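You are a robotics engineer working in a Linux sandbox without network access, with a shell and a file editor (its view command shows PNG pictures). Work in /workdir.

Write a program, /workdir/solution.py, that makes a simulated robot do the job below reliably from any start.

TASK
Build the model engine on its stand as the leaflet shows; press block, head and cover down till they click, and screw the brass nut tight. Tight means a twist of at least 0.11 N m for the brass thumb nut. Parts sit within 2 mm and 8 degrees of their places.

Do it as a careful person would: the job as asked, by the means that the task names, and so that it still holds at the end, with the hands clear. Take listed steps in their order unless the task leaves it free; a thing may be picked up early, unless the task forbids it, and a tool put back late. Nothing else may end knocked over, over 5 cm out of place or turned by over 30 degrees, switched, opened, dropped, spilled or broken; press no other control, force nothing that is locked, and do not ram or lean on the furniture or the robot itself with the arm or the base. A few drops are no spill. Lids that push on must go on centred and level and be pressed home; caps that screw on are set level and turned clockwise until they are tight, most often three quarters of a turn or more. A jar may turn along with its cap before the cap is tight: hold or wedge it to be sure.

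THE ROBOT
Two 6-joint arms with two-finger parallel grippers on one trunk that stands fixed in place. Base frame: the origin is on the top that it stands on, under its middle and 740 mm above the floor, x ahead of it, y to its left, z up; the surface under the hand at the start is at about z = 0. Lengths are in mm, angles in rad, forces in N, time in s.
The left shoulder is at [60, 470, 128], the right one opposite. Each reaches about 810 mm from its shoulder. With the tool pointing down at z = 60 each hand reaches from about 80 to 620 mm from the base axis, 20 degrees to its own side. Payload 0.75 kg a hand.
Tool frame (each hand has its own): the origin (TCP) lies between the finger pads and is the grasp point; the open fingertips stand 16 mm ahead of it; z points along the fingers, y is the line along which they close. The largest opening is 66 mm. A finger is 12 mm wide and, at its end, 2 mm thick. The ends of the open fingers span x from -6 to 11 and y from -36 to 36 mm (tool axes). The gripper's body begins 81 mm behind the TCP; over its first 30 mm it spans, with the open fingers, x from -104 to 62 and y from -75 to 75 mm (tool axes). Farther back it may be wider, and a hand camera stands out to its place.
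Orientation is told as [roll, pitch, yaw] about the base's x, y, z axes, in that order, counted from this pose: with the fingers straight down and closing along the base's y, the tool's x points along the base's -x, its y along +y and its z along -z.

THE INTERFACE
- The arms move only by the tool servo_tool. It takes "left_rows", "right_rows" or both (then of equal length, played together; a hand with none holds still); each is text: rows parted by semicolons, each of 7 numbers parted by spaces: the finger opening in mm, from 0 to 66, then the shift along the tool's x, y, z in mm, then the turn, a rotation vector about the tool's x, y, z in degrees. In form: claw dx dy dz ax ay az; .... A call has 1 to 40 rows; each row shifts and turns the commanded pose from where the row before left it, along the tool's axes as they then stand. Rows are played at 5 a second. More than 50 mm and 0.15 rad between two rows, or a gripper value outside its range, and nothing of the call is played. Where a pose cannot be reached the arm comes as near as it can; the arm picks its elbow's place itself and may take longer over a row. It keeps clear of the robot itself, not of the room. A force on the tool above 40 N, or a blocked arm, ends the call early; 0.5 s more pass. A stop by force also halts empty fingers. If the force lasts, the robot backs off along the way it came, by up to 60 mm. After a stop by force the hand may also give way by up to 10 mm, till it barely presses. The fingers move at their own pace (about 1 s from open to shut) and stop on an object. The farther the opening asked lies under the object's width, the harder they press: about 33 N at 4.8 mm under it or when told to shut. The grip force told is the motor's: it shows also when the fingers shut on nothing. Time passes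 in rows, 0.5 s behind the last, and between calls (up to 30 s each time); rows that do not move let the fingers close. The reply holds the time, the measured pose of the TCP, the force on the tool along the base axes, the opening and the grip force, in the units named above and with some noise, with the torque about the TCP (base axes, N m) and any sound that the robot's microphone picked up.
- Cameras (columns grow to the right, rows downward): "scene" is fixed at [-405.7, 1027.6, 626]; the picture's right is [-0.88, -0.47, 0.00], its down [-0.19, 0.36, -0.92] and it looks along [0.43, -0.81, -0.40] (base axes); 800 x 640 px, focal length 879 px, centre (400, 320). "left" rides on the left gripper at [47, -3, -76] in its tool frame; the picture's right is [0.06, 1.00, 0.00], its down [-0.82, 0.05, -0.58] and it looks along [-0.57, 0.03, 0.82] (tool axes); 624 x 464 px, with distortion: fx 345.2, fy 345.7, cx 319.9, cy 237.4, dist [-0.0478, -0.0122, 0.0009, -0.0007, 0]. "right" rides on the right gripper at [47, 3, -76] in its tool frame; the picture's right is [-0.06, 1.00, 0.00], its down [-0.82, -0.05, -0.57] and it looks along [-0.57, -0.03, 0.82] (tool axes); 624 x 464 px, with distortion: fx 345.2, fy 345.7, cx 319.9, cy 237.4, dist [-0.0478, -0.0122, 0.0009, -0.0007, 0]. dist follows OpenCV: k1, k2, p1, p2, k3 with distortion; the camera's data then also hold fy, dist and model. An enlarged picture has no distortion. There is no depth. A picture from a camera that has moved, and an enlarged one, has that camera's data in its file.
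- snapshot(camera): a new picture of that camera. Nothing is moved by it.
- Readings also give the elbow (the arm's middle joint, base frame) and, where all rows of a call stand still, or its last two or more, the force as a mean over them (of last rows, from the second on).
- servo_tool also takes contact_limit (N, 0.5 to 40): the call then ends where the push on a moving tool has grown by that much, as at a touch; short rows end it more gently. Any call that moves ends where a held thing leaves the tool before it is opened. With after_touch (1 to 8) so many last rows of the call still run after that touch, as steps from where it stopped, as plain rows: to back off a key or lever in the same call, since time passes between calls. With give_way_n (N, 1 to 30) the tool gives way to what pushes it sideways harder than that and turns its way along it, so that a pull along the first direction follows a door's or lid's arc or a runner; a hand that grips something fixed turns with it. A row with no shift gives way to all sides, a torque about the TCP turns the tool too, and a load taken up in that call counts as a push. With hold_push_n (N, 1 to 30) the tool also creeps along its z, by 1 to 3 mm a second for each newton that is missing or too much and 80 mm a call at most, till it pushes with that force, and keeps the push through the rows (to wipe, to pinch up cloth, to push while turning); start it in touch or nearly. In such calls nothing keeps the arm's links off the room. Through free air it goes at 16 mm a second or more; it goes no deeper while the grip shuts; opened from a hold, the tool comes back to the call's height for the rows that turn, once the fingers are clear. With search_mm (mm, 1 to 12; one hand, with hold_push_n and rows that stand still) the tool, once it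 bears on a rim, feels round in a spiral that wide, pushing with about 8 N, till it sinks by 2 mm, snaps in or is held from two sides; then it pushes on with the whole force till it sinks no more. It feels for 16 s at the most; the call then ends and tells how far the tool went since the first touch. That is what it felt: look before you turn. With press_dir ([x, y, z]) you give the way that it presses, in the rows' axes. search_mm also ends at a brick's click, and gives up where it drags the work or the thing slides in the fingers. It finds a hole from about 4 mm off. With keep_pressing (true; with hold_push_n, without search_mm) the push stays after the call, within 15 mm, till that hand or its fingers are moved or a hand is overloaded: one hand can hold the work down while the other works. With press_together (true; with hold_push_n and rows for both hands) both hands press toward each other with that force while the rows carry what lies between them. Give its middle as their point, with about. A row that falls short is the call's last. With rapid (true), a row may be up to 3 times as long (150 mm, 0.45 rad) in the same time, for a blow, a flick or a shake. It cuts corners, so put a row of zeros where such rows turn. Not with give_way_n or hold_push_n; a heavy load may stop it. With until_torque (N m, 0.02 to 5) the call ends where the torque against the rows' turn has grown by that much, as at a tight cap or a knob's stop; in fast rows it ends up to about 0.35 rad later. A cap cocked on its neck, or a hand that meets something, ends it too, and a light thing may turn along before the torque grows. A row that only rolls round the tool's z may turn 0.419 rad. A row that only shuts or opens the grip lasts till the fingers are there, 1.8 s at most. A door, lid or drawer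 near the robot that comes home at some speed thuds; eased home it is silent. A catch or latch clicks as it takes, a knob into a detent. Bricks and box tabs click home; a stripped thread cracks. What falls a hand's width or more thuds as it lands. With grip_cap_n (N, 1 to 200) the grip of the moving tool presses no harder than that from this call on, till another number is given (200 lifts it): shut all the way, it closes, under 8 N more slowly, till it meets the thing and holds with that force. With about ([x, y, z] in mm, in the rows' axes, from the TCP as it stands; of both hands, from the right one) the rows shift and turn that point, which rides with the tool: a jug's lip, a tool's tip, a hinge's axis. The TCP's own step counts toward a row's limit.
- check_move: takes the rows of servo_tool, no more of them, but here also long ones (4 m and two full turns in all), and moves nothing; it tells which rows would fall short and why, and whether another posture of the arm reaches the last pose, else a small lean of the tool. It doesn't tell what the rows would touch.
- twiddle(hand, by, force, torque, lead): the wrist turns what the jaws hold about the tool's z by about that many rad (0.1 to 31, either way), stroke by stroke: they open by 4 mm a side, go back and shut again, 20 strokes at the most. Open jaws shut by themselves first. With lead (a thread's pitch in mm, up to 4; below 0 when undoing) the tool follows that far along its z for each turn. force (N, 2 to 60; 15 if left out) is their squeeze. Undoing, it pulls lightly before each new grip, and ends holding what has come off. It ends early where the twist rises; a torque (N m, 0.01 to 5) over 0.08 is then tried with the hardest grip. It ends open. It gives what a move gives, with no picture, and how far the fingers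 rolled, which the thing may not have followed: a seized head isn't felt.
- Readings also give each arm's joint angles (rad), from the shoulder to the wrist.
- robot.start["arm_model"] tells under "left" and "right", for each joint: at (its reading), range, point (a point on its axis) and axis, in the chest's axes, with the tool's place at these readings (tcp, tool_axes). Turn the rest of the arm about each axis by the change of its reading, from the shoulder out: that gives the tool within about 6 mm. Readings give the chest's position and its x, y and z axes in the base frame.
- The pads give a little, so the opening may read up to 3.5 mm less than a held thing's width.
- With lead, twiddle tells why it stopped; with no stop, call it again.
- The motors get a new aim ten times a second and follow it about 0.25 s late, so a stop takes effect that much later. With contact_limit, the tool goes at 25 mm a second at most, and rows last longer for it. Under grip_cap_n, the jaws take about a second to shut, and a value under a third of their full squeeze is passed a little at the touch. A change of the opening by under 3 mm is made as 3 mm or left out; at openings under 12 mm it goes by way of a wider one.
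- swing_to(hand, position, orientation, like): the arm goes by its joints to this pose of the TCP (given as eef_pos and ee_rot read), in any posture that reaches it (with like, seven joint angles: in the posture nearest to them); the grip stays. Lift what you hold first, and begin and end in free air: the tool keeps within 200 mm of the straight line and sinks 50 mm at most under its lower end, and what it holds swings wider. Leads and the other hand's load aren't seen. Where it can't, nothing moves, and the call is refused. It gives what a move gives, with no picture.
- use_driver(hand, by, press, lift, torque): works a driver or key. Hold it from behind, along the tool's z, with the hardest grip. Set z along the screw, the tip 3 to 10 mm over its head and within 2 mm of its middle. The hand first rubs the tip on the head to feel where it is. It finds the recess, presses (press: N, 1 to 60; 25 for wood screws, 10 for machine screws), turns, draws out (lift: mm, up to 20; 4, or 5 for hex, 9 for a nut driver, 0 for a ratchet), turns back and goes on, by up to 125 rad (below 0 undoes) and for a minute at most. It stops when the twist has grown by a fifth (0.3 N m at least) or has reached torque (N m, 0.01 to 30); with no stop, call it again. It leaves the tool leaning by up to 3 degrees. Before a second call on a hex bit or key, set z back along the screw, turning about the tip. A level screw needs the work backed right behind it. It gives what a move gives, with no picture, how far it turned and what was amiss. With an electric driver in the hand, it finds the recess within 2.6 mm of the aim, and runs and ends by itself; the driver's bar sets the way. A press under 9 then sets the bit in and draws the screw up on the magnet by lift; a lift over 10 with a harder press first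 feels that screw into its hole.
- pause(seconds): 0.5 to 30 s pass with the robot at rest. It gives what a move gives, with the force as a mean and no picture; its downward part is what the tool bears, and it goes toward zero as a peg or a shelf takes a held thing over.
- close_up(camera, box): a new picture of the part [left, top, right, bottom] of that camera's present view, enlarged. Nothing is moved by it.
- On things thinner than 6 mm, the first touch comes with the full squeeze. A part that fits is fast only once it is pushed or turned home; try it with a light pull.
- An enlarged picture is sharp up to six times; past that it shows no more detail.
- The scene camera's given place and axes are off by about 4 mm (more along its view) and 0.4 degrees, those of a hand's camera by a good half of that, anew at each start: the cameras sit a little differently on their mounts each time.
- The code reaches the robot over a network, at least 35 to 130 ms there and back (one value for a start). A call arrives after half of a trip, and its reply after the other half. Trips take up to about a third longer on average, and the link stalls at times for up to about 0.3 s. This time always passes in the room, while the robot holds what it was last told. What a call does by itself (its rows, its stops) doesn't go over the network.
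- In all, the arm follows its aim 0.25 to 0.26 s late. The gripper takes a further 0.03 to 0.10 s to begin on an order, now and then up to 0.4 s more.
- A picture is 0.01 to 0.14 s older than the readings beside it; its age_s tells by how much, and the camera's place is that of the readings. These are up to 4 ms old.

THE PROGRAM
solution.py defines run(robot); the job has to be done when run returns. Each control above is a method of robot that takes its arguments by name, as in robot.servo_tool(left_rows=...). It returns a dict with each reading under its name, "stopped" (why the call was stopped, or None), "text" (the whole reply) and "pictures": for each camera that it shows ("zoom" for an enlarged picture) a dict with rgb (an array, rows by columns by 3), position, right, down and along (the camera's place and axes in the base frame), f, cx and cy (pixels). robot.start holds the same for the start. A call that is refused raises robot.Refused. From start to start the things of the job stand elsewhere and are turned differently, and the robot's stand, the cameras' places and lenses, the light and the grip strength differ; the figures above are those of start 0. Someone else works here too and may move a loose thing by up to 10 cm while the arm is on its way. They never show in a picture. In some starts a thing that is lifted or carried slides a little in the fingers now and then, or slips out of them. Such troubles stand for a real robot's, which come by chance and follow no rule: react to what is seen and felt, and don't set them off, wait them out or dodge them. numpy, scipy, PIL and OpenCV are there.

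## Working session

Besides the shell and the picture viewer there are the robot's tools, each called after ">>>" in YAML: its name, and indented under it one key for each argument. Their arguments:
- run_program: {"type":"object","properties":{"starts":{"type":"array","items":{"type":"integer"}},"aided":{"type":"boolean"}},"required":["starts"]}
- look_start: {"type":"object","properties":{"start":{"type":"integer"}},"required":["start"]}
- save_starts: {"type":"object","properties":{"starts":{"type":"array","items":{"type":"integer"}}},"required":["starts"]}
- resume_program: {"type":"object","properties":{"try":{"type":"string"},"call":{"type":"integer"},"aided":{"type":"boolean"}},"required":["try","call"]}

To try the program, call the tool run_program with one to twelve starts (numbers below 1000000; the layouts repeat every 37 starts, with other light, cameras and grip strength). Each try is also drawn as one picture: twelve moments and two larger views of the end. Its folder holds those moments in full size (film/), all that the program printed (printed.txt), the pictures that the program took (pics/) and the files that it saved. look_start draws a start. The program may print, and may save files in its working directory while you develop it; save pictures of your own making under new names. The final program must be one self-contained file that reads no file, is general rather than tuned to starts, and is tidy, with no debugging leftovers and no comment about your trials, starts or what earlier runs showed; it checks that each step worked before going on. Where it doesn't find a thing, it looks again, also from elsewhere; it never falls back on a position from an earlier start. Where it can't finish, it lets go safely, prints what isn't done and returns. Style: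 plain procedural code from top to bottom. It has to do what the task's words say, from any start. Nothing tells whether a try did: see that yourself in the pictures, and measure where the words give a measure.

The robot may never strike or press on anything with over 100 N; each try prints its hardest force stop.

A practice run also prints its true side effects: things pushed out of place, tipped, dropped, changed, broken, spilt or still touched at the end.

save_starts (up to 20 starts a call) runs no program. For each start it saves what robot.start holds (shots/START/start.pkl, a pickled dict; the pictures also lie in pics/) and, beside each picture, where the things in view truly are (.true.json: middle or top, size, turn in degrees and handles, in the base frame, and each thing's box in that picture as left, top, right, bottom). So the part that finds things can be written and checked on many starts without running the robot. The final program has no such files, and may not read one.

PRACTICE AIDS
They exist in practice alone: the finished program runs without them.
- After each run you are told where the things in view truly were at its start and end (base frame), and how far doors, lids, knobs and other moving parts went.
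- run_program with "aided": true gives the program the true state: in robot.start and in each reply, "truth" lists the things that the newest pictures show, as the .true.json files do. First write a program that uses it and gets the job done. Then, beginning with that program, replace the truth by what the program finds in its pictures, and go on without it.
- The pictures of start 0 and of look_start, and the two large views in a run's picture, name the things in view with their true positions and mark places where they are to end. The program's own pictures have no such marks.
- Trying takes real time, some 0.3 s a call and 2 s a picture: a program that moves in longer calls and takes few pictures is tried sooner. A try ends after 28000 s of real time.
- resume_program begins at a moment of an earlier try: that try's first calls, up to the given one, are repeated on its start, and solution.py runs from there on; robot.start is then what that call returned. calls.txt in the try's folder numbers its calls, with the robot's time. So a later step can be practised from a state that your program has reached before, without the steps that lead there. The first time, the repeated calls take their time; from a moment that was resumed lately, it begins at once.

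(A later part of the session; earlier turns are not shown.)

```bash
cd /workdir && cat src/00_base.py src/10_shape.py src/20_parts.py
```

```text
"""Builds the model engine on its stand, in the leaflet's order.

The hand cameras do all the measuring. The mat's grid and the stand tell where a hand truly is; simple models of the
parts, fitted to colours and edges, tell where the parts lie, how they sit in the fingers and whether they are home.
Lengths are in mm and angles in rad. A pose is a 4 x 4 matrix, a small motion six numbers (shift, then turn).
"""
import itertools
from types import SimpleNamespace as Record

import cv2
import numpy as np
from scipy.ndimage import gaussian_filter1d
from scipy.optimize import least_squares
from scipy.spatial.transform import Rotation

# ---------------------------------------------------------------------------------------------------------------------
# Poses
# ---------------------------------------------------------------------------------------------------------------------

X, Y, Z = np.eye(3)
DOWN = np.diag([-1.0, 1.0, -1.0])
DICE = np.random.default_rng(1)
norm = np.linalg.norm


def unit(v):
    return v / np.maximum(norm(v, axis=-1, keepdims=True), 1e-9)


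def rot(v):
    return Rotation.from_rotvec(np.nan_to_num(v).reshape(-1, 3)).as_matrix().reshape(np.shape(v) + (3,))


def rotvec(R):
    return Rotation.from_matrix(R.reshape(-1, 3, 3)).as_rotvec().reshape(R.shape[:-1])


def pose(R=np.eye(3), p=(0, 0, 0)):
    T = np.zeros(np.broadcast_shapes(np.shape(R)[:-2], np.shape(p)[:-1]) + (4, 4))
    T[..., :3, :3], T[..., :3, 3], T[..., 3, 3] = R, p, 1
    return T


def shift(x, y, z):
    return pose(p=(x, y, z))


def turn(v):
    return pose(rot(v))


def inv(T):
    return np.linalg.inv(T)


def apply(T, points):
    return np.asarray(points, float) @ np.swapaxes(T[..., :3, :3], -1, -2) + T[..., None, :3, 3]


def point(T, p):
    return T[..., :3, :3] @ np.asarray(p, float) + T[..., :3, 3]


def nudge(T, motion):
    """The pose shifted, and turned about its own origin, along the outer axes."""
    return pose(rot(motion[..., 3:]) @ T[..., :3, :3], T[..., :3, 3] + motion[..., :3])


def offset(A, B):
    """The motion that nudges A into B."""
    return np.concatenate([(B - A)[..., :3, 3], rotvec(B[..., :3, :3] @ np.swapaxes(A[..., :3, :3], -1, -2))], -1)


def angle(a, b):
    return np.arccos(np.clip(np.sum(a * b, -1), -1, 1))


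def swing(a, b):
    """The least turn that takes direction a to direction b."""
    return rot(unit(np.cross(a, b + [1e-7, 2e-7, 3e-7])) * angle(a, b)[..., None])


def spread(shifts, turns, R=np.eye(3)):
    """The covariance of a motion, from its standard deviations along the axes R."""
    A = np.kron(np.eye(2), R) * np.r_[shifts * np.ones(3), turns * np.ones(3)]
    return A @ A.T


def climb(score, T, doubt, rounds, count):
    """Seeks the best pose by drawing ever closer round the best guesses. score rates many poses at once."""
    for _ in range(rounds):
        motions = DICE.normal(size=(count, 6)) @ np.linalg.cholesky(doubt).T
        best = motions[np.argsort(-score(nudge(T, motions)))[:count // 6]]
        T, doubt = nudge(T, best.mean(0)), 0.3 * doubt + 0.7 * best.T @ best / len(best)
    return T


# ---------------------------------------------------------------------------------------------------------------------
# Shapes: solids (for hiding and for clearance), marks (edges and lines to look for) and skin (painted surface points)
# ---------------------------------------------------------------------------------------------------------------------

EDGE, DARK_LINE, LIGHT_LINE = range(3)
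PLAIN, GREEN, WOOD, BROWN, BLUE, RED, ORANGE, YELLOW, BRASS, GREY, DARK, STEEL = range(12)


def spaced(a, b, step):
    count = max(1, int(norm(np.subtract(b, a)) / step + 0.51))
    return np.linspace(a, b, 2 * count + 1)[1::2]


def line(a, b, look=EDGE, step=4):
    P = spaced(a, b, step)
    return [("marks", np.c_[P, np.tile([*unit(np.subtract(b, a)), look], (len(P), 1))])]


def ring(radius, at, look=EDGE):
    a = spaced(0, 2 * np.pi, min(0.6, 2.5 / radius))
    out = np.c_[np.cos(a), np.sin(a), 0 * a]
    return [("marks", np.c_[apply(at, out * radius), np.cross(Z, out) @ at[:3, :3].T, 0 * a + look])]


def frame(low, high, step=4):
    corners = np.array(list(itertools.product(*zip(low, high))), float)
    pairs = [(a, b) for a, b in itertools.combinations(np.unique(corners, axis=0), 2) if np.sum(a != b) == 1]
    return sum((line(a, b, step=step) for a, b in pairs), [])


def slab(low, high, paint=PLAIN):
    low, high = np.minimum(low, high), np.maximum(low, high)
    size = high - low
    pieces = [("solids", [[*shift(*-(low + high) / 2).ravel(), *size / 2, 0, 0]])]
    for axis, side in itertools.product(range(3), (-1, 1)):
        ticks = [spaced(a, b, max(6, (b - a) / 25)) for a, b in zip(low, high)]
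        ticks[axis] = [high[axis] if side > 0 else low[axis]]
        P = np.array(list(itertools.product(*ticks)))
        facet = [*np.eye(3)[axis] * side, size.prod() / size[axis] / len(P), paint]
        pieces.append(("skin", np.c_[P, np.tile(facet, (len(P), 1))]))
    return pieces


def box(low, high, paint=PLAIN):
    return slab(low, high, paint) + frame(low, high)


def lathe(profile, side=PLAIN, face=None, at=np.eye(4), rims=None):
    """A round solid from its profile of (radius, height) pairs; rims lists the pairs that show as an edge."""
    pieces = []
    closed = [(0, profile[0][1]), *profile, (0, profile[-1][1])]
    for (r0, z0), (r1, z1) in zip(closed, closed[1:]):
        if z1 > z0:
            wide = max(r0, r1)
            place = inv(at @ shift(0, 0, (z0 + z1) / 2))
            pieces.append(("solids", [[*place.ravel(), wide, wide, (z1 - z0) / 2, r0, r1]]))
        slope = unit(np.array([z1 - z0, r0 - r1]))
        levels = spaced((r0, z0), (r1, z1), 3.5)
        for r, z in levels:
            a = spaced(0, 2 * np.pi, min(1, 3.5 / r))
            out = np.c_[np.cos(a), np.sin(a), 0 * a]
            area = 2 * np.pi * r * np.hypot(r1 - r0, z1 - z0) / len(levels) / len(a)
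            paint = side if z1 > z0 or face is None else face
            normals = (out * slope[0] + Z * slope[1]) @ at[:3, :3].T
            pieces.append(("skin", np.c_[apply(at, out * r + Z * z), normals, 0 * a + area, 0 * a + paint]))
    for index in range(len(profile)) if rims is None else rims:
        pieces += ring(profile[index][0], at @ shift(0, 0, profile[index][1]))
    return pieces


def rod(radius, z0, z1, side=PLAIN, face=None, at=np.eye(4), rims=None):
    return lathe([(radius, z0), (radius, z1)], side, face, at, rims)


def within(solids, points):
    """The points in each solid's own frame, as an array of solids by 3 by points."""
    into = solids[:, :16].reshape(-1, 4, 4)
    return into[:, :3, :3] @ np.transpose(points) + into[:, :3, 3:]


def pierce(solids, start, end, grow):
    """For each solid and each line from start to end, the share of the line that lies before it: 1 for a miss."""
    half = np.maximum(solids[:, 16:19, None] + grow, 1e-3)
    r0, r1 = solids[:, 19:20], solids[:, 20:21]
    p = within(solids, start)
    d = within(solids, end) - p + 1e-9
    middle, reach = -p / d, half / abs(d)
    near, far = np.maximum((middle - reach).max(1), 0), np.minimum((middle + reach).min(1), 1)
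    met = r0 + r1 == 0
    if not met.all():
        closest = -np.sum(p[:, :2] * d[:, :2], 1) / np.sum(d[:, :2] ** 2, 1)
        for t in near, np.clip(closest, near, far), far:
            x, y, z = np.moveaxis(p + t[:, None] * d, 1, 0)
            met = met | (x * x + y * y < ((r0 + r1) / 2 + (r1 - r0) / 2 * z / half[:, 2] + grow) ** 2)
    return np.where(met & (near < far), near, 1)


def distance(solids, points):
    """How far each point is outside the solids."""
    p = within(solids, points)
    beyond = abs(p) - solids[:, 16:19, None]
    turned = solids[:, 19] > 0
    beyond[turned, 0] = norm(p[turned, :2], axis=1) - solids[turned, 16:17]
    beyond[turned, 1] = -np.inf
    return (norm(np.maximum(beyond, 0), axis=1) + np.minimum(beyond.max(1), 0)).min(0)


def shape(*groups):
    solids, marks, skin = (np.vstack([rows for name, rows in sum(groups, []) if name == key] + [np.zeros((0, width))])
                           for key, width in (("solids", 21), ("marks", 7), ("skin", 8)))
    skin = DICE.permutation(skin[distance(solids, skin[:, :3] + 2.1 * skin[:, 3:6]) > 0])
    middle = (skin[:, :3].min(0) + skin[:, :3].max(0)) / 2
    return Record(solids=solids, marks=marks, skin=skin, middle=middle, half=np.ptp(skin[:, :3], axis=0) / 2,
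                  radius=norm(skin[:, :3] - middle, axis=1).max() + 3)


def contours(solids, eye):
    """Marks along the lines where round solids curve out of the eye's sight."""
    rows = [np.zeros((0, 7))]
    for solid in solids[(solids[:, 19] > 0) & (solids[:, 18] > 0.9)]:
        into, half, r0, r1 = solid[:16].reshape(4, 4), *solid[18:]
        e = point(into, eye)
        cosine = ((r0 + r1) / 2 + (r1 - r0) / 2 * e[2] / half) / max(np.hypot(e[0], e[1]), 1e-6)
        if abs(cosine) < 0.95:
            for a in np.arctan2(e[1], e[0]) + np.arccos(cosine) * np.array([-1, 1]):
                out = np.array([np.cos(a), np.sin(a), 0])
                ends = (np.array([out * r0 - Z * half, out * r1 + Z * half]) - into[:3, 3]) @ into[:3, :3]
                rows.append(line(*ends, step=2.5)[0][1])
    return np.vstack(rows)


# ---------------------------------------------------------------------------------------------------------------------
# The kit. The world's frame is the mat's: origin in the middle of its top, x to the robot's right, y away from it.
# Round parts have their axis along their own z.
# ---------------------------------------------------------------------------------------------------------------------

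MAT = np.array([318.0, 148.0])
TABLE = -10.0
BORES = (-42, -14, 14, 42)
SIDES = (-1, 1)
CORNERS = list(itertools.product(SIDES, SIDES))
RACKS = dict(piston=[(x, -108, 27) for x in (-285, -237, -189, -141)], boot=[(x, -118, 13) for x in (135, 177, 219, 261)])
SUMP = shift(0, -72, 58)


def dowels(z):
    return sum((lathe([(2.5, z), (2.5, z + 5), (0.7, z + 9)], STEEL, at=shift(s * 61, -19, 0)) for s in SIDES), [])


def mat_shape():
    pitch = MAT / (16, 7.5)
    grid = [line((x, -118, 0), (x, 138, 0), LIGHT_LINE, 9.9) for x in np.arange(-15, 16) * pitch[0]]
    grid += [line((-298 if y > -118 else -100, y, 0), (298, y, 0), LIGHT_LINE, 9.9) for y in np.arange(-6.5, 7) * pitch[1]]
    racks = [box((-303, -122, 0), (-123, -94, 27), WOOD), box((119.5, -131, 0), (277, -105, 13), WOOD)]
    racks += [ring(radius, shift(*p)) for kind, radius in (("piston", 6.4), ("boot", 4.5)) for p in RACKS[kind]]
    cradles = [(x, -35, 5.5, 13, 19, 29) for x in (-279, -157)]
    cradles += [(x, y, 3.5, 10, 11, 19) for x in (150, 260) for y in (-62, -12)]
    for x, y, gap, wide, bed, top in cradles:
        racks += [slab((x - 4, y - gap, 0), (x + 4, y + gap, bed), WOOD)]
        racks += [slab((x - 4, y + s * gap, 0), (x + 4, y + s * wide, top), WOOD) for s in SIDES]
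    return shape(frame((*-MAT, 0), (*MAT, 0), 5), *grid, *racks)


def plinth_shape():
    return shape(slab((-95, -48, -58), (95, 78, -41.3)), frame((-95, -48, -41.3), (95, 78, -41.3)))


def sump_shape():
    ends = [box((s * 56, t * 6.7, -18), (s * 66, t * 27, 0)) for s, t in CORNERS]
    walls = [box((-56, s * 21, -18), (56, s * 27, 0)) for s in SIDES]
    return shape(slab((-66, -28, -41), (66, 28, -18)), rod(3.5, -41, 74, at=shift(0, 58, 0)), *ends, *walls, dowels(0))


def crank_shape():
    webs = [rod(13.6, x + s * 7.5 - 2.25, x + s * 7.5 + 2.25, DARK) for x in BORES for s in SIDES]
    return shape(rod(22.7, -76, -68, DARK), lathe([(12.9, 67.3), (10.9, 72), (12.9, 76)], DARK, rims=(0, 2)),
                 rod(5, -68, -52, STEEL, rims=()), rod(5, 52, 67.3, STEEL, rims=()), *webs)


def cam_shape():
    lobes = [rod(4.7, x + s * 3.5 - 2, x + s * 3.5 + 2, DARK) for x in BORES for s in SIDES]
    collars = [rod(6.2, s * 49.5 - 1.5, s * 49.5 + 1.5, STEEL) for s in SIDES]
    return shape(rod(3, -59.4, 68, STEEL), rod(11.2, 68, 76, BRASS), *lobes, *collars)


def block_shape():
    bores = [ring(12.4, shift(x, 0, 66)) for x in BORES]
    plugs = [rod(5.7, 27, 27.8, BRASS, at=shift(x, 0, 42) @ turn(X * np.pi / 2), rims=(1,)) for x in BORES]
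    _, *outside = box((-66, -27, 0), (66, 27, 66), BLUE)
    inside = [slab((-66, a, 0), (66, b, top))[0] for a, b, top in ((-27, -12.4, 66), (-27, 27, 64.5), (12.4, 27, 66))]
    return shape(outside, inside, frame((-56, -21, 0), (56, 21, 0)), *bores, *plugs, dowels(66))


def head_shape():
    tappets = [rod(3.1, 24, 26, BRASS, at=shift(x + s * 5, t * 14, 0), rims=(1,)) for x in BORES for s, t in CORNERS]
    forks = [slab((s * 52, t * 14 + u * 3.4, 24), (s * 58, t * 14 + u * 9, 39), STEEL) for s, t in CORNERS for u in SIDES]
    stud = shift(0, 58, 0)
    return shape(box((-66, -27, 0), (66, 27, 24), STEEL), slab((-21, 27, 6), (21, 44, 20), STEEL),
                 slab((-13, 45, 8), (13, 71, 28), BRASS), rod(14, 28, 30, STEEL, GREY, stud, rims=(1,)),
                 rod(2.4, 30, 57, STEEL, at=stud, rims=()), *tappets, *forks)


def cover_shape():
    holes = [ring(4.3, shift(x, 0, 28)) for x in BORES]
    stripes = [line((-60, s * y + t * 0.6, 28.6), (60, s * y + t * 0.6, 28.6), step=12)
               for s, t in CORNERS for y in (13, 17, 21)]
    notches = [frame((66, s * 9.5, 0), (66, s * 18.5, 18), 2) for s in SIDES]
    return shape(box((-66, -27, 0), (66, 27, 28), RED), *holes, *stripes, *notches)


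def piston_shape():
    return shape(lathe([(10, 1), (11.6, 3), (11.6, 22.2), (10.9, 23)], STEEL, rims=(0, 3)),
                 lathe([(2, -23), (5.4, -20), (5.4, -17.5), (3.3, -14.5), (3.3, 1)], STEEL, rims=(0, 1)),
                 *[ring(11.6, shift(0, 0, z), DARK_LINE) for z in (15, 17.5, 20)])


def boot_shape():
    return shape(lathe([(7, -2.4), (7, 10.9), (5.5, 13)], YELLOW),
                 lathe([(2.2, -12.8), (4, -10.3), (4, -2.4)], GREY, rims=(0, 2)))


def cleaner_shape():
    return shape(rod(25, -7, -5, STEEL, GREY), rod(24, -5, 5, ORANGE, rims=()), rod(25, 5, 7, STEEL, GREY),
                 *[ring(3, shift(0, 0, s * 7)) for s in SIDES])


def nut_shape():
    return shape(lathe([(12.4, -2.5), (13, -1.8), (13, 5.7), (12.4, 6.5)], BRASS, rims=(1, 3)),
                 rod(6, -6.5, -2.5, BRASS, rims=(0,)), *[ring(2.8, shift(0, 0, s * 6.5)) for s in SIDES])


def room_shape():
    """The table, the board under the mat, and the space behind the leaflet that the arms stay out of."""
    return shape(slab((-900, -600, -60), (900, 600, TABLE)), slab((*-MAT - 2, TABLE), (*MAT + 2, 0)),
                 slab((-900, 380, TABLE), (900, 600, 900)), slab((-900, 170, 520), (900, 600, 900)))


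def robot_shape():
    """The arms' feet and the camera mast, in the robot's base frame."""
    feet = [lathe([(112, 0), (112, 22), (66, 22), (66, 85), (50, 85), (50, 160)], DARK, at=shift(60, s * 470, 0), rims=())
            for s in SIDES]
    heels = [slab((-140, s * 415, 0), (0, s * 525, 60)) for s in SIDES]
    return shape(*feet, *heels, lathe([(52, 0), (52, 70), (38, 70), (38, 120)], rims=()),
                 rod(25, 0, 700, at=shift(0, 0, 100) @ turn(-0.3 * Y), rims=()))


def leaflet_shape():
    """The sheet, leaning back on its wedge."""
    corners = [(-210, 0, 4.5), (210, 0, 4.5), (210, 140, 266), (-210, 140, 266)]
    wedge = [slab((-210, 0.53 * z, z), (210, 193, z + 12)) for z in range(0, 264, 12)]
    return shape(*wedge, *[line(corners[k - 1], corners[k], step=8) for k in range(4)])


def finger_corners(width, back):
    """The corners of one finger's cross-section, so far back from its tip."""
    return np.array([(2.5 + s * (4.4 + 0.3 * back), width / 2 + y, 15.3 - back)
                     for s in SIDES for y in (0.085 * back - 0.4, min(2.2 + 0.4 * back, 27))])


def finger_shape():
    return shape(*[slab(finger_corners(0, back)[0], finger_corners(0, back)[3] + 5 * Z) for back in range(5, 90, 5)])


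def palm_shape():
    return shape(slab((-28, -75, -104), (35, 75, -73)), slab((-108, -28, -130), (62, 28, -77)), rod(42, -240, -100))


SHAPES = dict(room=room_shape(), robot=robot_shape(), leaflet=leaflet_shape(), mat=mat_shape(), plinth=plinth_shape(),
              sump=sump_shape(), crank=crank_shape(), block=block_shape(), piston=piston_shape(), head=head_shape(), cam=cam_shape(),
              cover=cover_shape(), boot=boot_shape(), cleaner=cleaner_shape(), nut=nut_shape(), finger=finger_shape(),
              palm=palm_shape(), forearm=shape(rod(45, 0, 300)))
```

```bash
cd /workdir && cat src/30_vision.py src/40_arm.py
```

```text
# ---------------------------------------------------------------------------------------------------------------------
# Pictures, and fitting poses to their edges
# ---------------------------------------------------------------------------------------------------------------------

def make_view(picture):
    axes = Rotation.from_matrix(np.array([picture["right"], picture["down"], picture["along"]]).T).as_matrix()
    rgb = np.asarray(picture["rgb"], np.float32)
    return Record(T=pose(axes, picture["position"]), rgb=rgb, free=np.ones(rgb.shape[:2], np.float32),
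                  mat=0 * rgb[..., 0], screens=[], focal=np.array([picture["f"], picture.get("fy", picture["f"])]),
                  centre=np.array([picture["cx"], picture["cy"]]) - 0.5, lens=np.array(picture.get("dist", np.zeros(5))))


def project(view, P):
    Q = (P - view.T[:3, 3]) @ view.T[:3, :3]
    depth = np.maximum(Q[..., 2], 1e-3)
    x, y = Q[..., 0] / depth, Q[..., 1] / depth
    if view.lens.any():
        k1, k2, p1, p2 = view.lens[:4]
        x, y = np.clip(x, -9, 9), np.clip(y, -9, 9)
        r2 = np.minimum(x * x + y * y, 2.2)
        gain = 1 + k1 * r2 + k2 * r2 * r2 + 2 * p1 * y + 2 * p2 * x
        x, y = x * gain + p2 * r2, y * gain + p1 * r2
    return np.stack([x, y], -1) * view.focal + view.centre


def sight(view, pixels):
    """The directions in which these pixels look."""
    flat = (np.reshape(pixels, (-1, 1, 2)) - view.centre) / view.focal
    flat = cv2.undistortPoints(flat, np.eye(3), view.lens)[:, 0]
    return unit(np.c_[flat, np.ones(len(flat))]) @ view.T[:3, :3].T


def sample(image, pixels):
    grid = np.clip(pixels, -9, 9999).reshape(len(pixels), -1, 2).astype(np.float32) if pixels.size else None
    values = cv2.remap(image, grid, None, cv2.INTER_LINEAR) if pixels.size else np.zeros(0)
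    return values.reshape(pixels.shape[:-1] + image.shape[2:])


def open_share(P, eye, things, grow=-0.2):
    """The share of the way from the eye to each point that the things leave open."""
    way, share = unit(eye - P), np.ones(len(P))
    for thing in things:
        form, back = SHAPES[thing.kind], inv(thing.T)
        ahead = point(thing.T, form.middle) - eye
        near = ahead @ ahead - (way @ ahead) ** 2 < (form.radius + grow) ** 2
        if near.any():
            entries = pierce(form.solids, apply(back, [eye]), apply(back, P[near]), grow)
            share[near] = np.minimum(share[near], entries.min(0))
    return share


def hidden(P, eye, things):
    return open_share(P, eye, things) < 1


def marks_in(view, shown, others=()):
    """The marks of the shown things that this view can see: rows of point, direction and look."""
    eye, rows = view.T[:3, 3], []
    for thing in shown:
        form, T = SHAPES[thing.kind], thing.T
        marks = np.vstack([form.marks, contours(form.solids, point(inv(T), eye))])
        rows.append(np.c_[apply(T, marks[:, :3]), marks[:, 3:6] @ T[:3, :3].T, marks[:, 6]])
    marks = np.vstack(rows)
    pixels = project(view, marks[:, :3])
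    marks = marks[(sample(view.free, pixels) > 0.99) & ((marks[:, 6] != LIGHT_LINE) | (sample(view.mat, pixels) > 0.9))]
    marks = marks[abs(np.sum(unit(eye - marks[:, :3]) * marks[:, 3:6], 1)) < 0.96]
    return marks[~hidden(marks[:, :3], eye, [*shown, *others, *view.screens])]


def edges_near(view, marks, pivot, doubt):
    """For each mark: its travel across itself for a motion, and the places and strengths of the edges beside it."""
    P, look = marks[:, :3], marks[:, 6:]
    at = project(view, P)
    slopes = np.stack([project(view, P + 0.05 * axis) - at for axis in np.eye(3)], 1) / 0.05
    along = unit(np.einsum("ni,nij->nj", marks[:, 3:6], slopes))
    across = along[:, ::-1] * [1, -1]
    scale = np.maximum(1, 0.17 * view.focal[0] / norm(P - view.T[:3, 3], axis=1))[:, None]
    rate = np.einsum("nij,nj->ni", slopes, across) / scale
    J = np.c_[rate, np.cross(P - pivot, rate)]
    reach = np.clip(2.5 * np.percentile(np.sqrt(np.sum(J @ doubt * J, 1)), 80), 3, 45)
    steps = np.arange(-int(reach) - 3, int(reach) + 3.1, 0.5)
    path = at[:, None] + (across * scale)[:, None] * steps[:, None]
    sideways = along * scale * np.where(look == LIGHT_LINE, 1.8, 0.9)
    colours = sum(sample(view.rgb, path + k * sideways[:, None]) for k in range(-2, 3)) / 5
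    slope = norm(gaussian_filter1d(colours, 1.4, axis=1, order=1), axis=-1) / 2.2
    bend = gaussian_filter1d(colours.mean(-1), 2.4, axis=1, order=2, truncate=6) * 4
    strength = np.where(look == EDGE, slope, np.where(look == DARK_LINE, bend / 2, -1.5 * bend * sample(view.mat, path)))
    clear = gaussian_filter1d(sample(view.free, path), 1.5, axis=1) > 0.95
    before, here, after = strength[:, 3:-5], strength[:, 4:-4], strength[:, 5:-3]
    peaks = np.where((here > before) & (here >= after) & (here > 0.3) & clear[:, 4:-4], here, 0)
    places = steps[4:-4] + np.clip(0.25 * (after - before) / np.maximum(2 * here - before - after, 1e-6), -1, 1)
    best = np.argsort(-peaks, axis=1)[:, :3 + int(reach / 6)]
    peaks = np.take_along_axis(peaks, best, 1)
    return J, np.take_along_axis(places, best, 1), peaks ** 2 / (1 + peaks ** 2)


def best_motion(J, places, strengths, so_far, doubt, starts):
    """The motion that lays most marks on edges, with its covariance and each mark's support."""
    stiffness = np.linalg.inv(doubt)
    tries = np.random.default_rng(len(J)).normal(size=(starts, 6)) @ np.linalg.cholesky(doubt).T
    tries[0] = 0
    widest = np.clip(0.3 * np.sqrt(np.sum(J @ doubt * J, 1)).mean(), 1.2, 6) if starts > 1 else 1.2
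    products = (J[:, :, None] * J[:, None]).reshape(-1, 36)
    for width in np.geomspace(widest, 0.6, 8):
        misses = places - (tries @ J.T)[..., None]
        pulls = strengths * np.exp(-0.5 * np.minimum((misses / width) ** 2, 60))
        nearest = pulls.argmax(-1)[..., None]
        support, miss = (np.take_along_axis(a, nearest, -1)[..., 0] for a in (pulls, misses))
        strain = (tries + so_far) @ stiffness
        keep = np.argsort(np.sum(strain * (tries + so_far), 1) * 0.3 - support.sum(1))[:(len(tries) + 1) // 2]
        weights = support[keep] / (0.6 * width + 0.15) ** 2
        firmness = (weights @ products).reshape(-1, 6, 6) + stiffness
        tries = tries[keep] + np.linalg.solve(firmness, ((weights * miss[keep]) @ J - strain[keep])[..., None])[..., 0]
    return tries[0], np.linalg.inv(firmness[0]), support[keep[0]]


def fit(observe, T, doubt, sense=1, starts=96):
    """Fits a pose to edges. observe(T) lists pairs of view and marks; sense is -1 where the camera is what moves."""
    result = Record(T=T, doubt=doubt, support=0.0, share=0.0)
    for window, count in [(doubt, starts), (doubt / 6, starts // 8 + 1)] * (starts > 0) + [(doubt * 0, 1)]:
        now = result.T
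        found = [edges_near(view, marks, now[:3, 3], window) for view, marks in observe(now) if len(marks)]
        if not found:
            break
        most = max(places.shape[1] for _, places, _ in found)
        J = np.vstack([sense * rates for rates, _, _ in found])
        places, strengths = (np.vstack([np.pad(f[k], ((0, 0), (0, most - f[k].shape[1]))) for f in found])
                             for k in (1, 2))
        motion, left, support = best_motion(J, places, strengths, offset(T, now), doubt, count)
        result = Record(T=nudge(now, motion), doubt=left, support=support.sum(), share=support.mean())
    return result


def fit_thing(kind, T, views, doubt, others=(), starts=96):
    return fit(lambda at: [(view, marks_in(view, [Record(kind=kind, T=at)], others)) for view in views],
               T, doubt, starts=starts)


# ---------------------------------------------------------------------------------------------------------------------
# The arms: where the motors say the tool is, where it truly is, and what it may touch
# ---------------------------------------------------------------------------------------------------------------------

JOINTS = [0, 1, 3, 4, 5, 6]
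FRICTION = np.array([1.5, 12, 2.5, 1.2, 1.2, 2.5]) / 1000  # How far each joint trails its aim.
STIFFNESS = np.array([45, 265, 227, 15, 37, 10]) * 1000  # N mm for each rad.
ROUGH_BASE = pose(rot(Z * np.pi / 2), (0, -290, TABLE))

# What parts the true pose from the told one: the shoulder's pose, the tool's offset, the joints' zeros and their sag,
# and a small drift that holds only near the present posture.
SHOULDER, TOOL, ZEROS, SAG, DRIFT = slice(0, 6), slice(6, 12), slice(12, 16), slice(16, 20), slice(20, 26)
ERROR_DOUBT = np.diag(np.repeat([50, 70, 4, 0.01, 0.07, 4, 0.05, 0.025, 0.01, 0.6, 0.0025],
                                [1, 1, 1, 2, 1, 3, 3, 4, 4, 3, 3]) ** 2)


def read_pose(reply, hand):
    return pose(Rotation.from_euler("xyz", reply[hand + "_ee_rot"]).as_matrix() @ DOWN, reply[hand + "_eef_pos"])


def make_arm(robot, hand, things):
    model = robot.start["arm_model"][hand]
    _, shoulder, _, elbow, _, wrist, _ = np.array(model["point"], float)
    upper = elbow - shoulder
    low, high = np.array(model["range"])[JOINTS].T
    arm = Record(robot=robot, hand=hand, things=things, held=None, claw=66.0, gain=np.ones(3),
                 shoulder=shoulder + robot.start["chest position"], upper=norm(upper), fore=norm(wrist - elbow),
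                 tool=norm(model["tcp"] - wrist), crook=np.arctan2(upper @ np.cross(model["axis"][1], Z), upper[2]) - model["at"][1],
                 low=np.maximum(low + 0.08, [-2.3, -0.4, 0.45, -2.3, 0.25, -9]),
                 high=np.minimum(high - 0.08, [2.3, 9, 2.8, 2.3, 9, 9]),
                 bias=np.array([0, -0.008, 0, 0, 0, 0]),
                 error=np.zeros(len(ERROR_DOUBT)), doubt=ERROR_DOUBT.copy())
    take_readings(arm, robot.start)
    arm.aim = arm.last_seen = arm.q
    return arm


def take_readings(arm, reply):
    arm.reply, arm.width = reply, reply[arm.hand + "_width"]
    arm.q = backward(arm, shift(*-arm.shoulder) @ read_pose(reply, arm.hand))


def elbow_pose(arm, q):
    upper = rot(Z * q[..., :1]) @ rot(Y * (q[..., 1:2] + arm.crook))
    return pose(upper @ rot(Y * (q[..., 2:3] - arm.crook)), upper[..., 2] * arm.upper)


def forward(arm, q):
    """The told pose of the tool at these joint angles, counted from the shoulder."""
    wrist = rot(Z * q[..., 3:4]) @ rot(Y * q[..., 4:5]) @ rot(Z * q[..., 5:6])
    return elbow_pose(arm, q) @ pose(wrist, Z * arm.fore + wrist[..., 2] * arm.tool)


def backward(arm, T):
    wrist = T[..., :3, 3] - T[..., :3, 2] * arm.tool
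    x, y, z = np.moveaxis(wrist, -1, 0)
    bend = np.arccos(np.clip((x * x + y * y + z * z - arm.upper ** 2 - arm.fore ** 2) / (2 * arm.upper * arm.fore), -1, 1))
    lean = np.arctan2(np.hypot(x, y), z) - np.arctan2(arm.fore * np.sin(bend), arm.upper + arm.fore * np.cos(bend))
    q = np.stack([np.arctan2(y, x), lean - arm.crook, bend + arm.crook], -1)
    W = inv(elbow_pose(arm, q)) @ T
    return np.concatenate([q, np.stack([np.arctan2(W[..., 1, 2], W[..., 0, 2]), angle(W[..., :3, 2], Z),
                                        np.arctan2(W[..., 2, 1], -W[..., 2, 0])], -1)], -1)


def bending(arm, q, error):
    """How far the joints stand from their readings; the sag grows with the tool's lever about each."""
    levers = forward(arm, q[..., None, :] + 1e-3 * np.eye(6)[1:5])[..., 2, 3] - forward(arm, q)[..., 2, 3, None]
    return (error[..., ZEROS] + error[..., SAG] * levers / 0.3) @ np.eye(6)[1:5]


def mounts(arm, error):
    return nudge(ROUGH_BASE @ shift(*arm.shoulder), error[..., SHOULDER]), nudge(np.eye(4), error[..., TOOL])


def tool_pose(arm, q=None, error=None):
    """Where the tool truly is."""
    q, error = arm.q if q is None else q, arm.error if error is None else error
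    shoulder, tool = mounts(arm, error)
    return nudge(shoulder @ forward(arm, q + bending(arm, q, error)) @ tool, error[..., DRIFT])


def posture(arm, T):
    """The joint readings at which the tool truly has this pose."""
    shoulder, tool = mounts(arm, arm.error)
    q = backward(arm, inv(shoulder) @ nudge(T, -arm.error[DRIFT]) @ inv(tool))
    return q - bending(arm, q - bending(arm, q, arm.error), arm.error)


def leeway(arm, q):
    """How far the joints are from their limits; negative where the posture is out of reach."""
    return np.minimum(q - arm.low, arm.high - q).min(-1)


def hand_balls(width):
    """The gripper as rows of centre and radius."""
    balls = [(0, y, -88, 26) for y in range(-57, 58, 19)] + [(0, 0, z, 42) for z in (-125, -160, -200)]
    balls += [(53, 0, -85, 17), (30, 0, -92, 24), (-48, 0, -108, 30), (-90, -14, -118, 26), (-90, 14, -118, 26)]
    for back in 1.2, 3.5, 6, 9, 13, 18, 24, 31, 40, 50, 62, 76:
        low, _, _, high = finger_corners(width, back)
        radius = (high[1] - low[1]) / 2
        balls += [(x, s * (low[1] + radius), low[2], 1.1 * radius)
                  for s in SIDES for x in np.linspace(low[0] + 0.8 * radius, high[0] - 0.8 * radius, 3)]
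    return np.array(balls, float)


def gaps(centres, radii, things, far=30.0):
    """For each thing and each set of balls, the least gap between them."""
    result = np.full((len(things), len(centres)), far)
    for row, thing in zip(result, things):
        form, local = SHAPES[thing.kind], apply(inv(thing.T), centres)
        sets, balls = np.nonzero((abs(local - form.middle) - form.half).max(-1) < radii + far)
        if len(sets):
            np.minimum.at(row, sets, distance(form.solids, local[sets, balls]) - radii[balls])
    return result


def others(things, *but):
    return [thing for thing in things if not any(thing is one for one in but)]


def body(arm):
    """The arm as things that may hide or hinder."""
    tool = tool_pose(arm)
    fingers = [tool @ shift(2.5, 0, 0) @ turn(Z * half) @ shift(-2.5, arm.width / 2, 0) for half in (0, np.pi)]
    return [*[Record(kind="finger", T=T) for T in fingers], Record(kind="palm", T=tool),
            Record(kind="forearm", T=mounts(arm, arm.error)[0] @ elbow_pose(arm, arm.q))]


def hand_gaps(arm, postures, width, things, far=30.0):
    balls = hand_balls(width)
    forearm = apply(mounts(arm, arm.error)[0] @ elbow_pose(arm, postures), Z * [[120], [180], [240]])
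    centres = np.concatenate([apply(tool_pose(arm, postures), balls[:, :3]), forearm], 1)
    return gaps(centres, np.r_[balls[:, 3], 45, 45, 45], things, far)


def clearance(arm, postures):
    """The room round the hand, as it is open and with what it holds, at each posture."""
    things = others(arm.things, arm.held) + body(arm.other)
    room = hand_gaps(arm, postures, max(arm.width, arm.claw), things).min(0)
    if arm.held:
        skin = apply(tool_pose(arm, postures) @ arm.hold, SHAPES[arm.held.kind].skin[:400, :3])
        room = np.minimum(room, gaps(skin, np.full(skin.shape[1], 2.0), things).min(0))
    return room


# ---------------------------------------------------------------------------------------------------------------------
# Moving
# ---------------------------------------------------------------------------------------------------------------------

class Setback(Exception):
    """A step did not go as meant."""


def strides(poses):
    """The rows needed between each pose and the next."""
    motions = offset(poses[:-1], poses[1:])
    return np.maximum(norm(motions[..., :3], axis=-1) / 42, norm(motions[..., 3:], axis=-1) / 0.13)


def paced(arm, corners, pace, ease=1):
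    """Postures along straight lines between the corners, pace rows apart, slower at the ends if eased."""
    dense = np.vstack([np.linspace(a, b, 13) for a, b in zip(corners, corners[1:])])
    along = np.r_[0, np.cumsum(strides(forward(arm, dense)) + 1e-9)]
    count = int(along[-1] / pace) + ease
    speeds = np.minimum(np.minimum(np.arange(1, count + 1), np.arange(count, 0, -1)), ease)
    stops = np.r_[0, np.cumsum(speeds)] * along[-1] / speeds.sum()
    return np.stack([np.interp(stops, along, joint) for joint in dense.T], 1)


def play(arm, aims, **options):
    """Sends the commanded pose through these postures. Tells whether it got through without a stop."""
    poses = forward(arm, np.array(aims))
    steps = offset(np.eye(4), inv(poses[:-1]) @ poses[1:]) * np.repeat([1, 180 / np.pi], 3)
    rows = [" ".join(f"{number:.4f}" for number in (arm.claw, *step)) for step in steps]
    for first in range(0, len(rows), 40):
        take_readings(arm, arm.robot.servo_tool(**{arm.hand + "_rows": "; ".join(rows[first:first + 40])}, **options))
        if arm.reply["stopped"]:
            break
    arm.aim = arm.q if arm.reply["stopped"] else aims[-1]
    thing = arm.held
    if thing:
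        thing.T = tool_pose(arm) @ arm.hold
        if arm.width < arm.span - 5 or "left the tool" in (arm.reply["stopped"] or ""):
            arm.held, thing.astray = None, True
            raise Setback(f"the {thing.kind} has slipped from the fingers")
    return not arm.reply["stopped"]


def follow(arm, corners, pace=1.0, free=True, **options):
    """Takes the joints through the corners. Each aim leads by the friction, and by a bias that is learnt in free air."""
    aims, at = [arm.aim], arm.q
    for q in corners:
        moves = abs(q - at) > 0.0005
        aims += [np.where(moves, end + arm.bias + FRICTION * np.sign(q - at), aims[-1]) for end in (at, q)]
        at = np.where(moves, q, at)
    asked = at != arm.q
    through = play(arm, paced(arm, aims, pace, 3 if pace > 0.25 else 2), **options)
    if free and not through:
        raise Setback(f"the {arm.hand} arm was stopped: {arm.reply['stopped']}")
    if free:
        arm.bias += (0.5 if pace < 0.3 else 0.3) * asked * np.clip(at - arm.q, -0.03, 0.03)
    return through


def slide(arm, goal, pace=0.4, **options):
    """Moves the tool in a straight line."""
    here = tool_pose(arm)
    count = 1 + int(5 * strides(np.array([here, goal]))[0])
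    corners = posture(arm, nudge(here, np.linspace(0, offset(here, goal), count + 1)[1:]))
    if leeway(arm, corners).min() < min(-0.07, leeway(arm, arm.q)):
        raise Setback(f"the {arm.hand} arm does not reach that far")
    return follow(arm, corners, pace, **options)


def travel(arm, goal, beside=False):
    """Goes to a posture by the quickest clear way. The other arm makes room, unless this one is to work beside it."""
    if not beside and (tool_pose(arm, goal)[0, 3] - tool_pose(arm.other)[0, 3]) * np.sign(arm.shoulder[1]) > -380:
        park(arm.other)
    shares = np.sort(DICE.uniform(-0.4, 1.4, (200, 2, 1)).clip(0, 1), 1)
    lifts = DICE.uniform(0, 1, (200, 2, 3)) @ [[0, -0.7, 0, 0, 0.3, 0], [0, 0, -0.6, 0, 0.3, 0], [0, -0.3, 0.3, 0, 0, 0]]
    lifts[::3] = DICE.normal((0, -0.5, 0.5, 0, 0, 0), (0.3, 0.2, 0.3, 0.4, 0.4, 0.6), (67, 1, 6))
    vias = arm.q + (goal - arm.q) * shares + lifts * np.linspace(0, 1.1, 200)[:, None, None]
    ways = np.array([[arm.q, *pair, goal] for pair in vias.clip(arm.low, arm.high)])
    ends = np.minimum(clearance(arm, np.array([arm.q, goal])) - 2, 20)
    best = (-7, None)
    for way in ways[np.argsort(strides(forward(arm, ways.swapaxes(0, 1))).sum(0))]:
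        path = paced(arm, way, 0.4)
        gone = 2.5 * np.arange(len(path))
        spare = (clearance(arm, path) - np.minimum(np.minimum(ends[0] + gone, ends[1] + gone[::-1]), 24)).min()
        best = max(best, (spare, way), key=lambda pair: pair[0])
        if spare >= 0:
            break
    if best[1] is None:
        raise Setback(f"there is no clear way for the {arm.hand} arm")
    follow(arm, best[1][1:], 0.8 if arm.held else 1.0)


def park(arm):
    """Takes the arm out of the other's way."""
    goal = np.array([-0.35 * np.sign(arm.shoulder[1]), -0.3, 1.75, 0, 1.55, arm.q[5]])
    if abs(goal - arm.q).max() > 0.1:
        travel(arm, goal, beside=True)


def trim(arm, goal, spots):
    """How far the spots (tool frame) are from where the goal puts them, and the posture that brings them there.

    The shoulder sticks worst, so it stays still if a slight lean of the tool will do instead.
    """
    spots = np.vstack([spots, np.mean(spots, 0) + 25 * np.eye(3), np.mean(spots, 0) - 25 * np.eye(3)])
    weights = np.array([1, 1, 0.35]) / np.sqrt(len(spots))
    misses = (apply(tool_pose(arm, arm.q + 1e-4 * np.eye(7, 6, -1)), spots) - apply(goal, spots)) * weights
    miss, J = misses[0].ravel(), (misses[1:] - misses[0]).reshape(6, -1).T / 1e-4
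    change = -np.linalg.pinv(J * [1, 0, 1, 1, 1, 1]) @ miss
    if norm(miss + J @ change) > 0.22:
        change = -np.linalg.pinv(J) @ miss
    return norm(miss), arm.q + change


def settle(arm, goal, spots, within=0.45):
    for count in range(10):
        miss, q = trim(arm, goal, spots)
        dbg('  miss %.2f' % miss)
        if miss < within * 1.08 ** count:
            break
        follow(arm, [q], 0.2)
        if arm.reply[arm.hand + "_ft_force"][2] > 14:
            raise Setback(f"something is under the {arm.hand} hand")


def push(arm, rest, force, spot):
    """Aims beyond the resting aim, so that the spot (tool frame) presses with this force and no other."""
    J = np.diff(point(tool_pose(arm, arm.q + 1e-4 * np.tri(7, 6, -1)), spot), axis=0) / 1e-4
    return play(arm, paced(arm, [arm.aim, rest + J @ force / STIFFNESS], 0.1))


def set_claw(arm, width, **options):
    arm.claw = float(np.clip(width, 0, 66))
    for _ in range(4):
        before = arm.width
        play(arm, [arm.aim] * 3, **options)
        if min(abs(arm.width - before), abs(arm.width - arm.claw)) < 0.5:
            break
```

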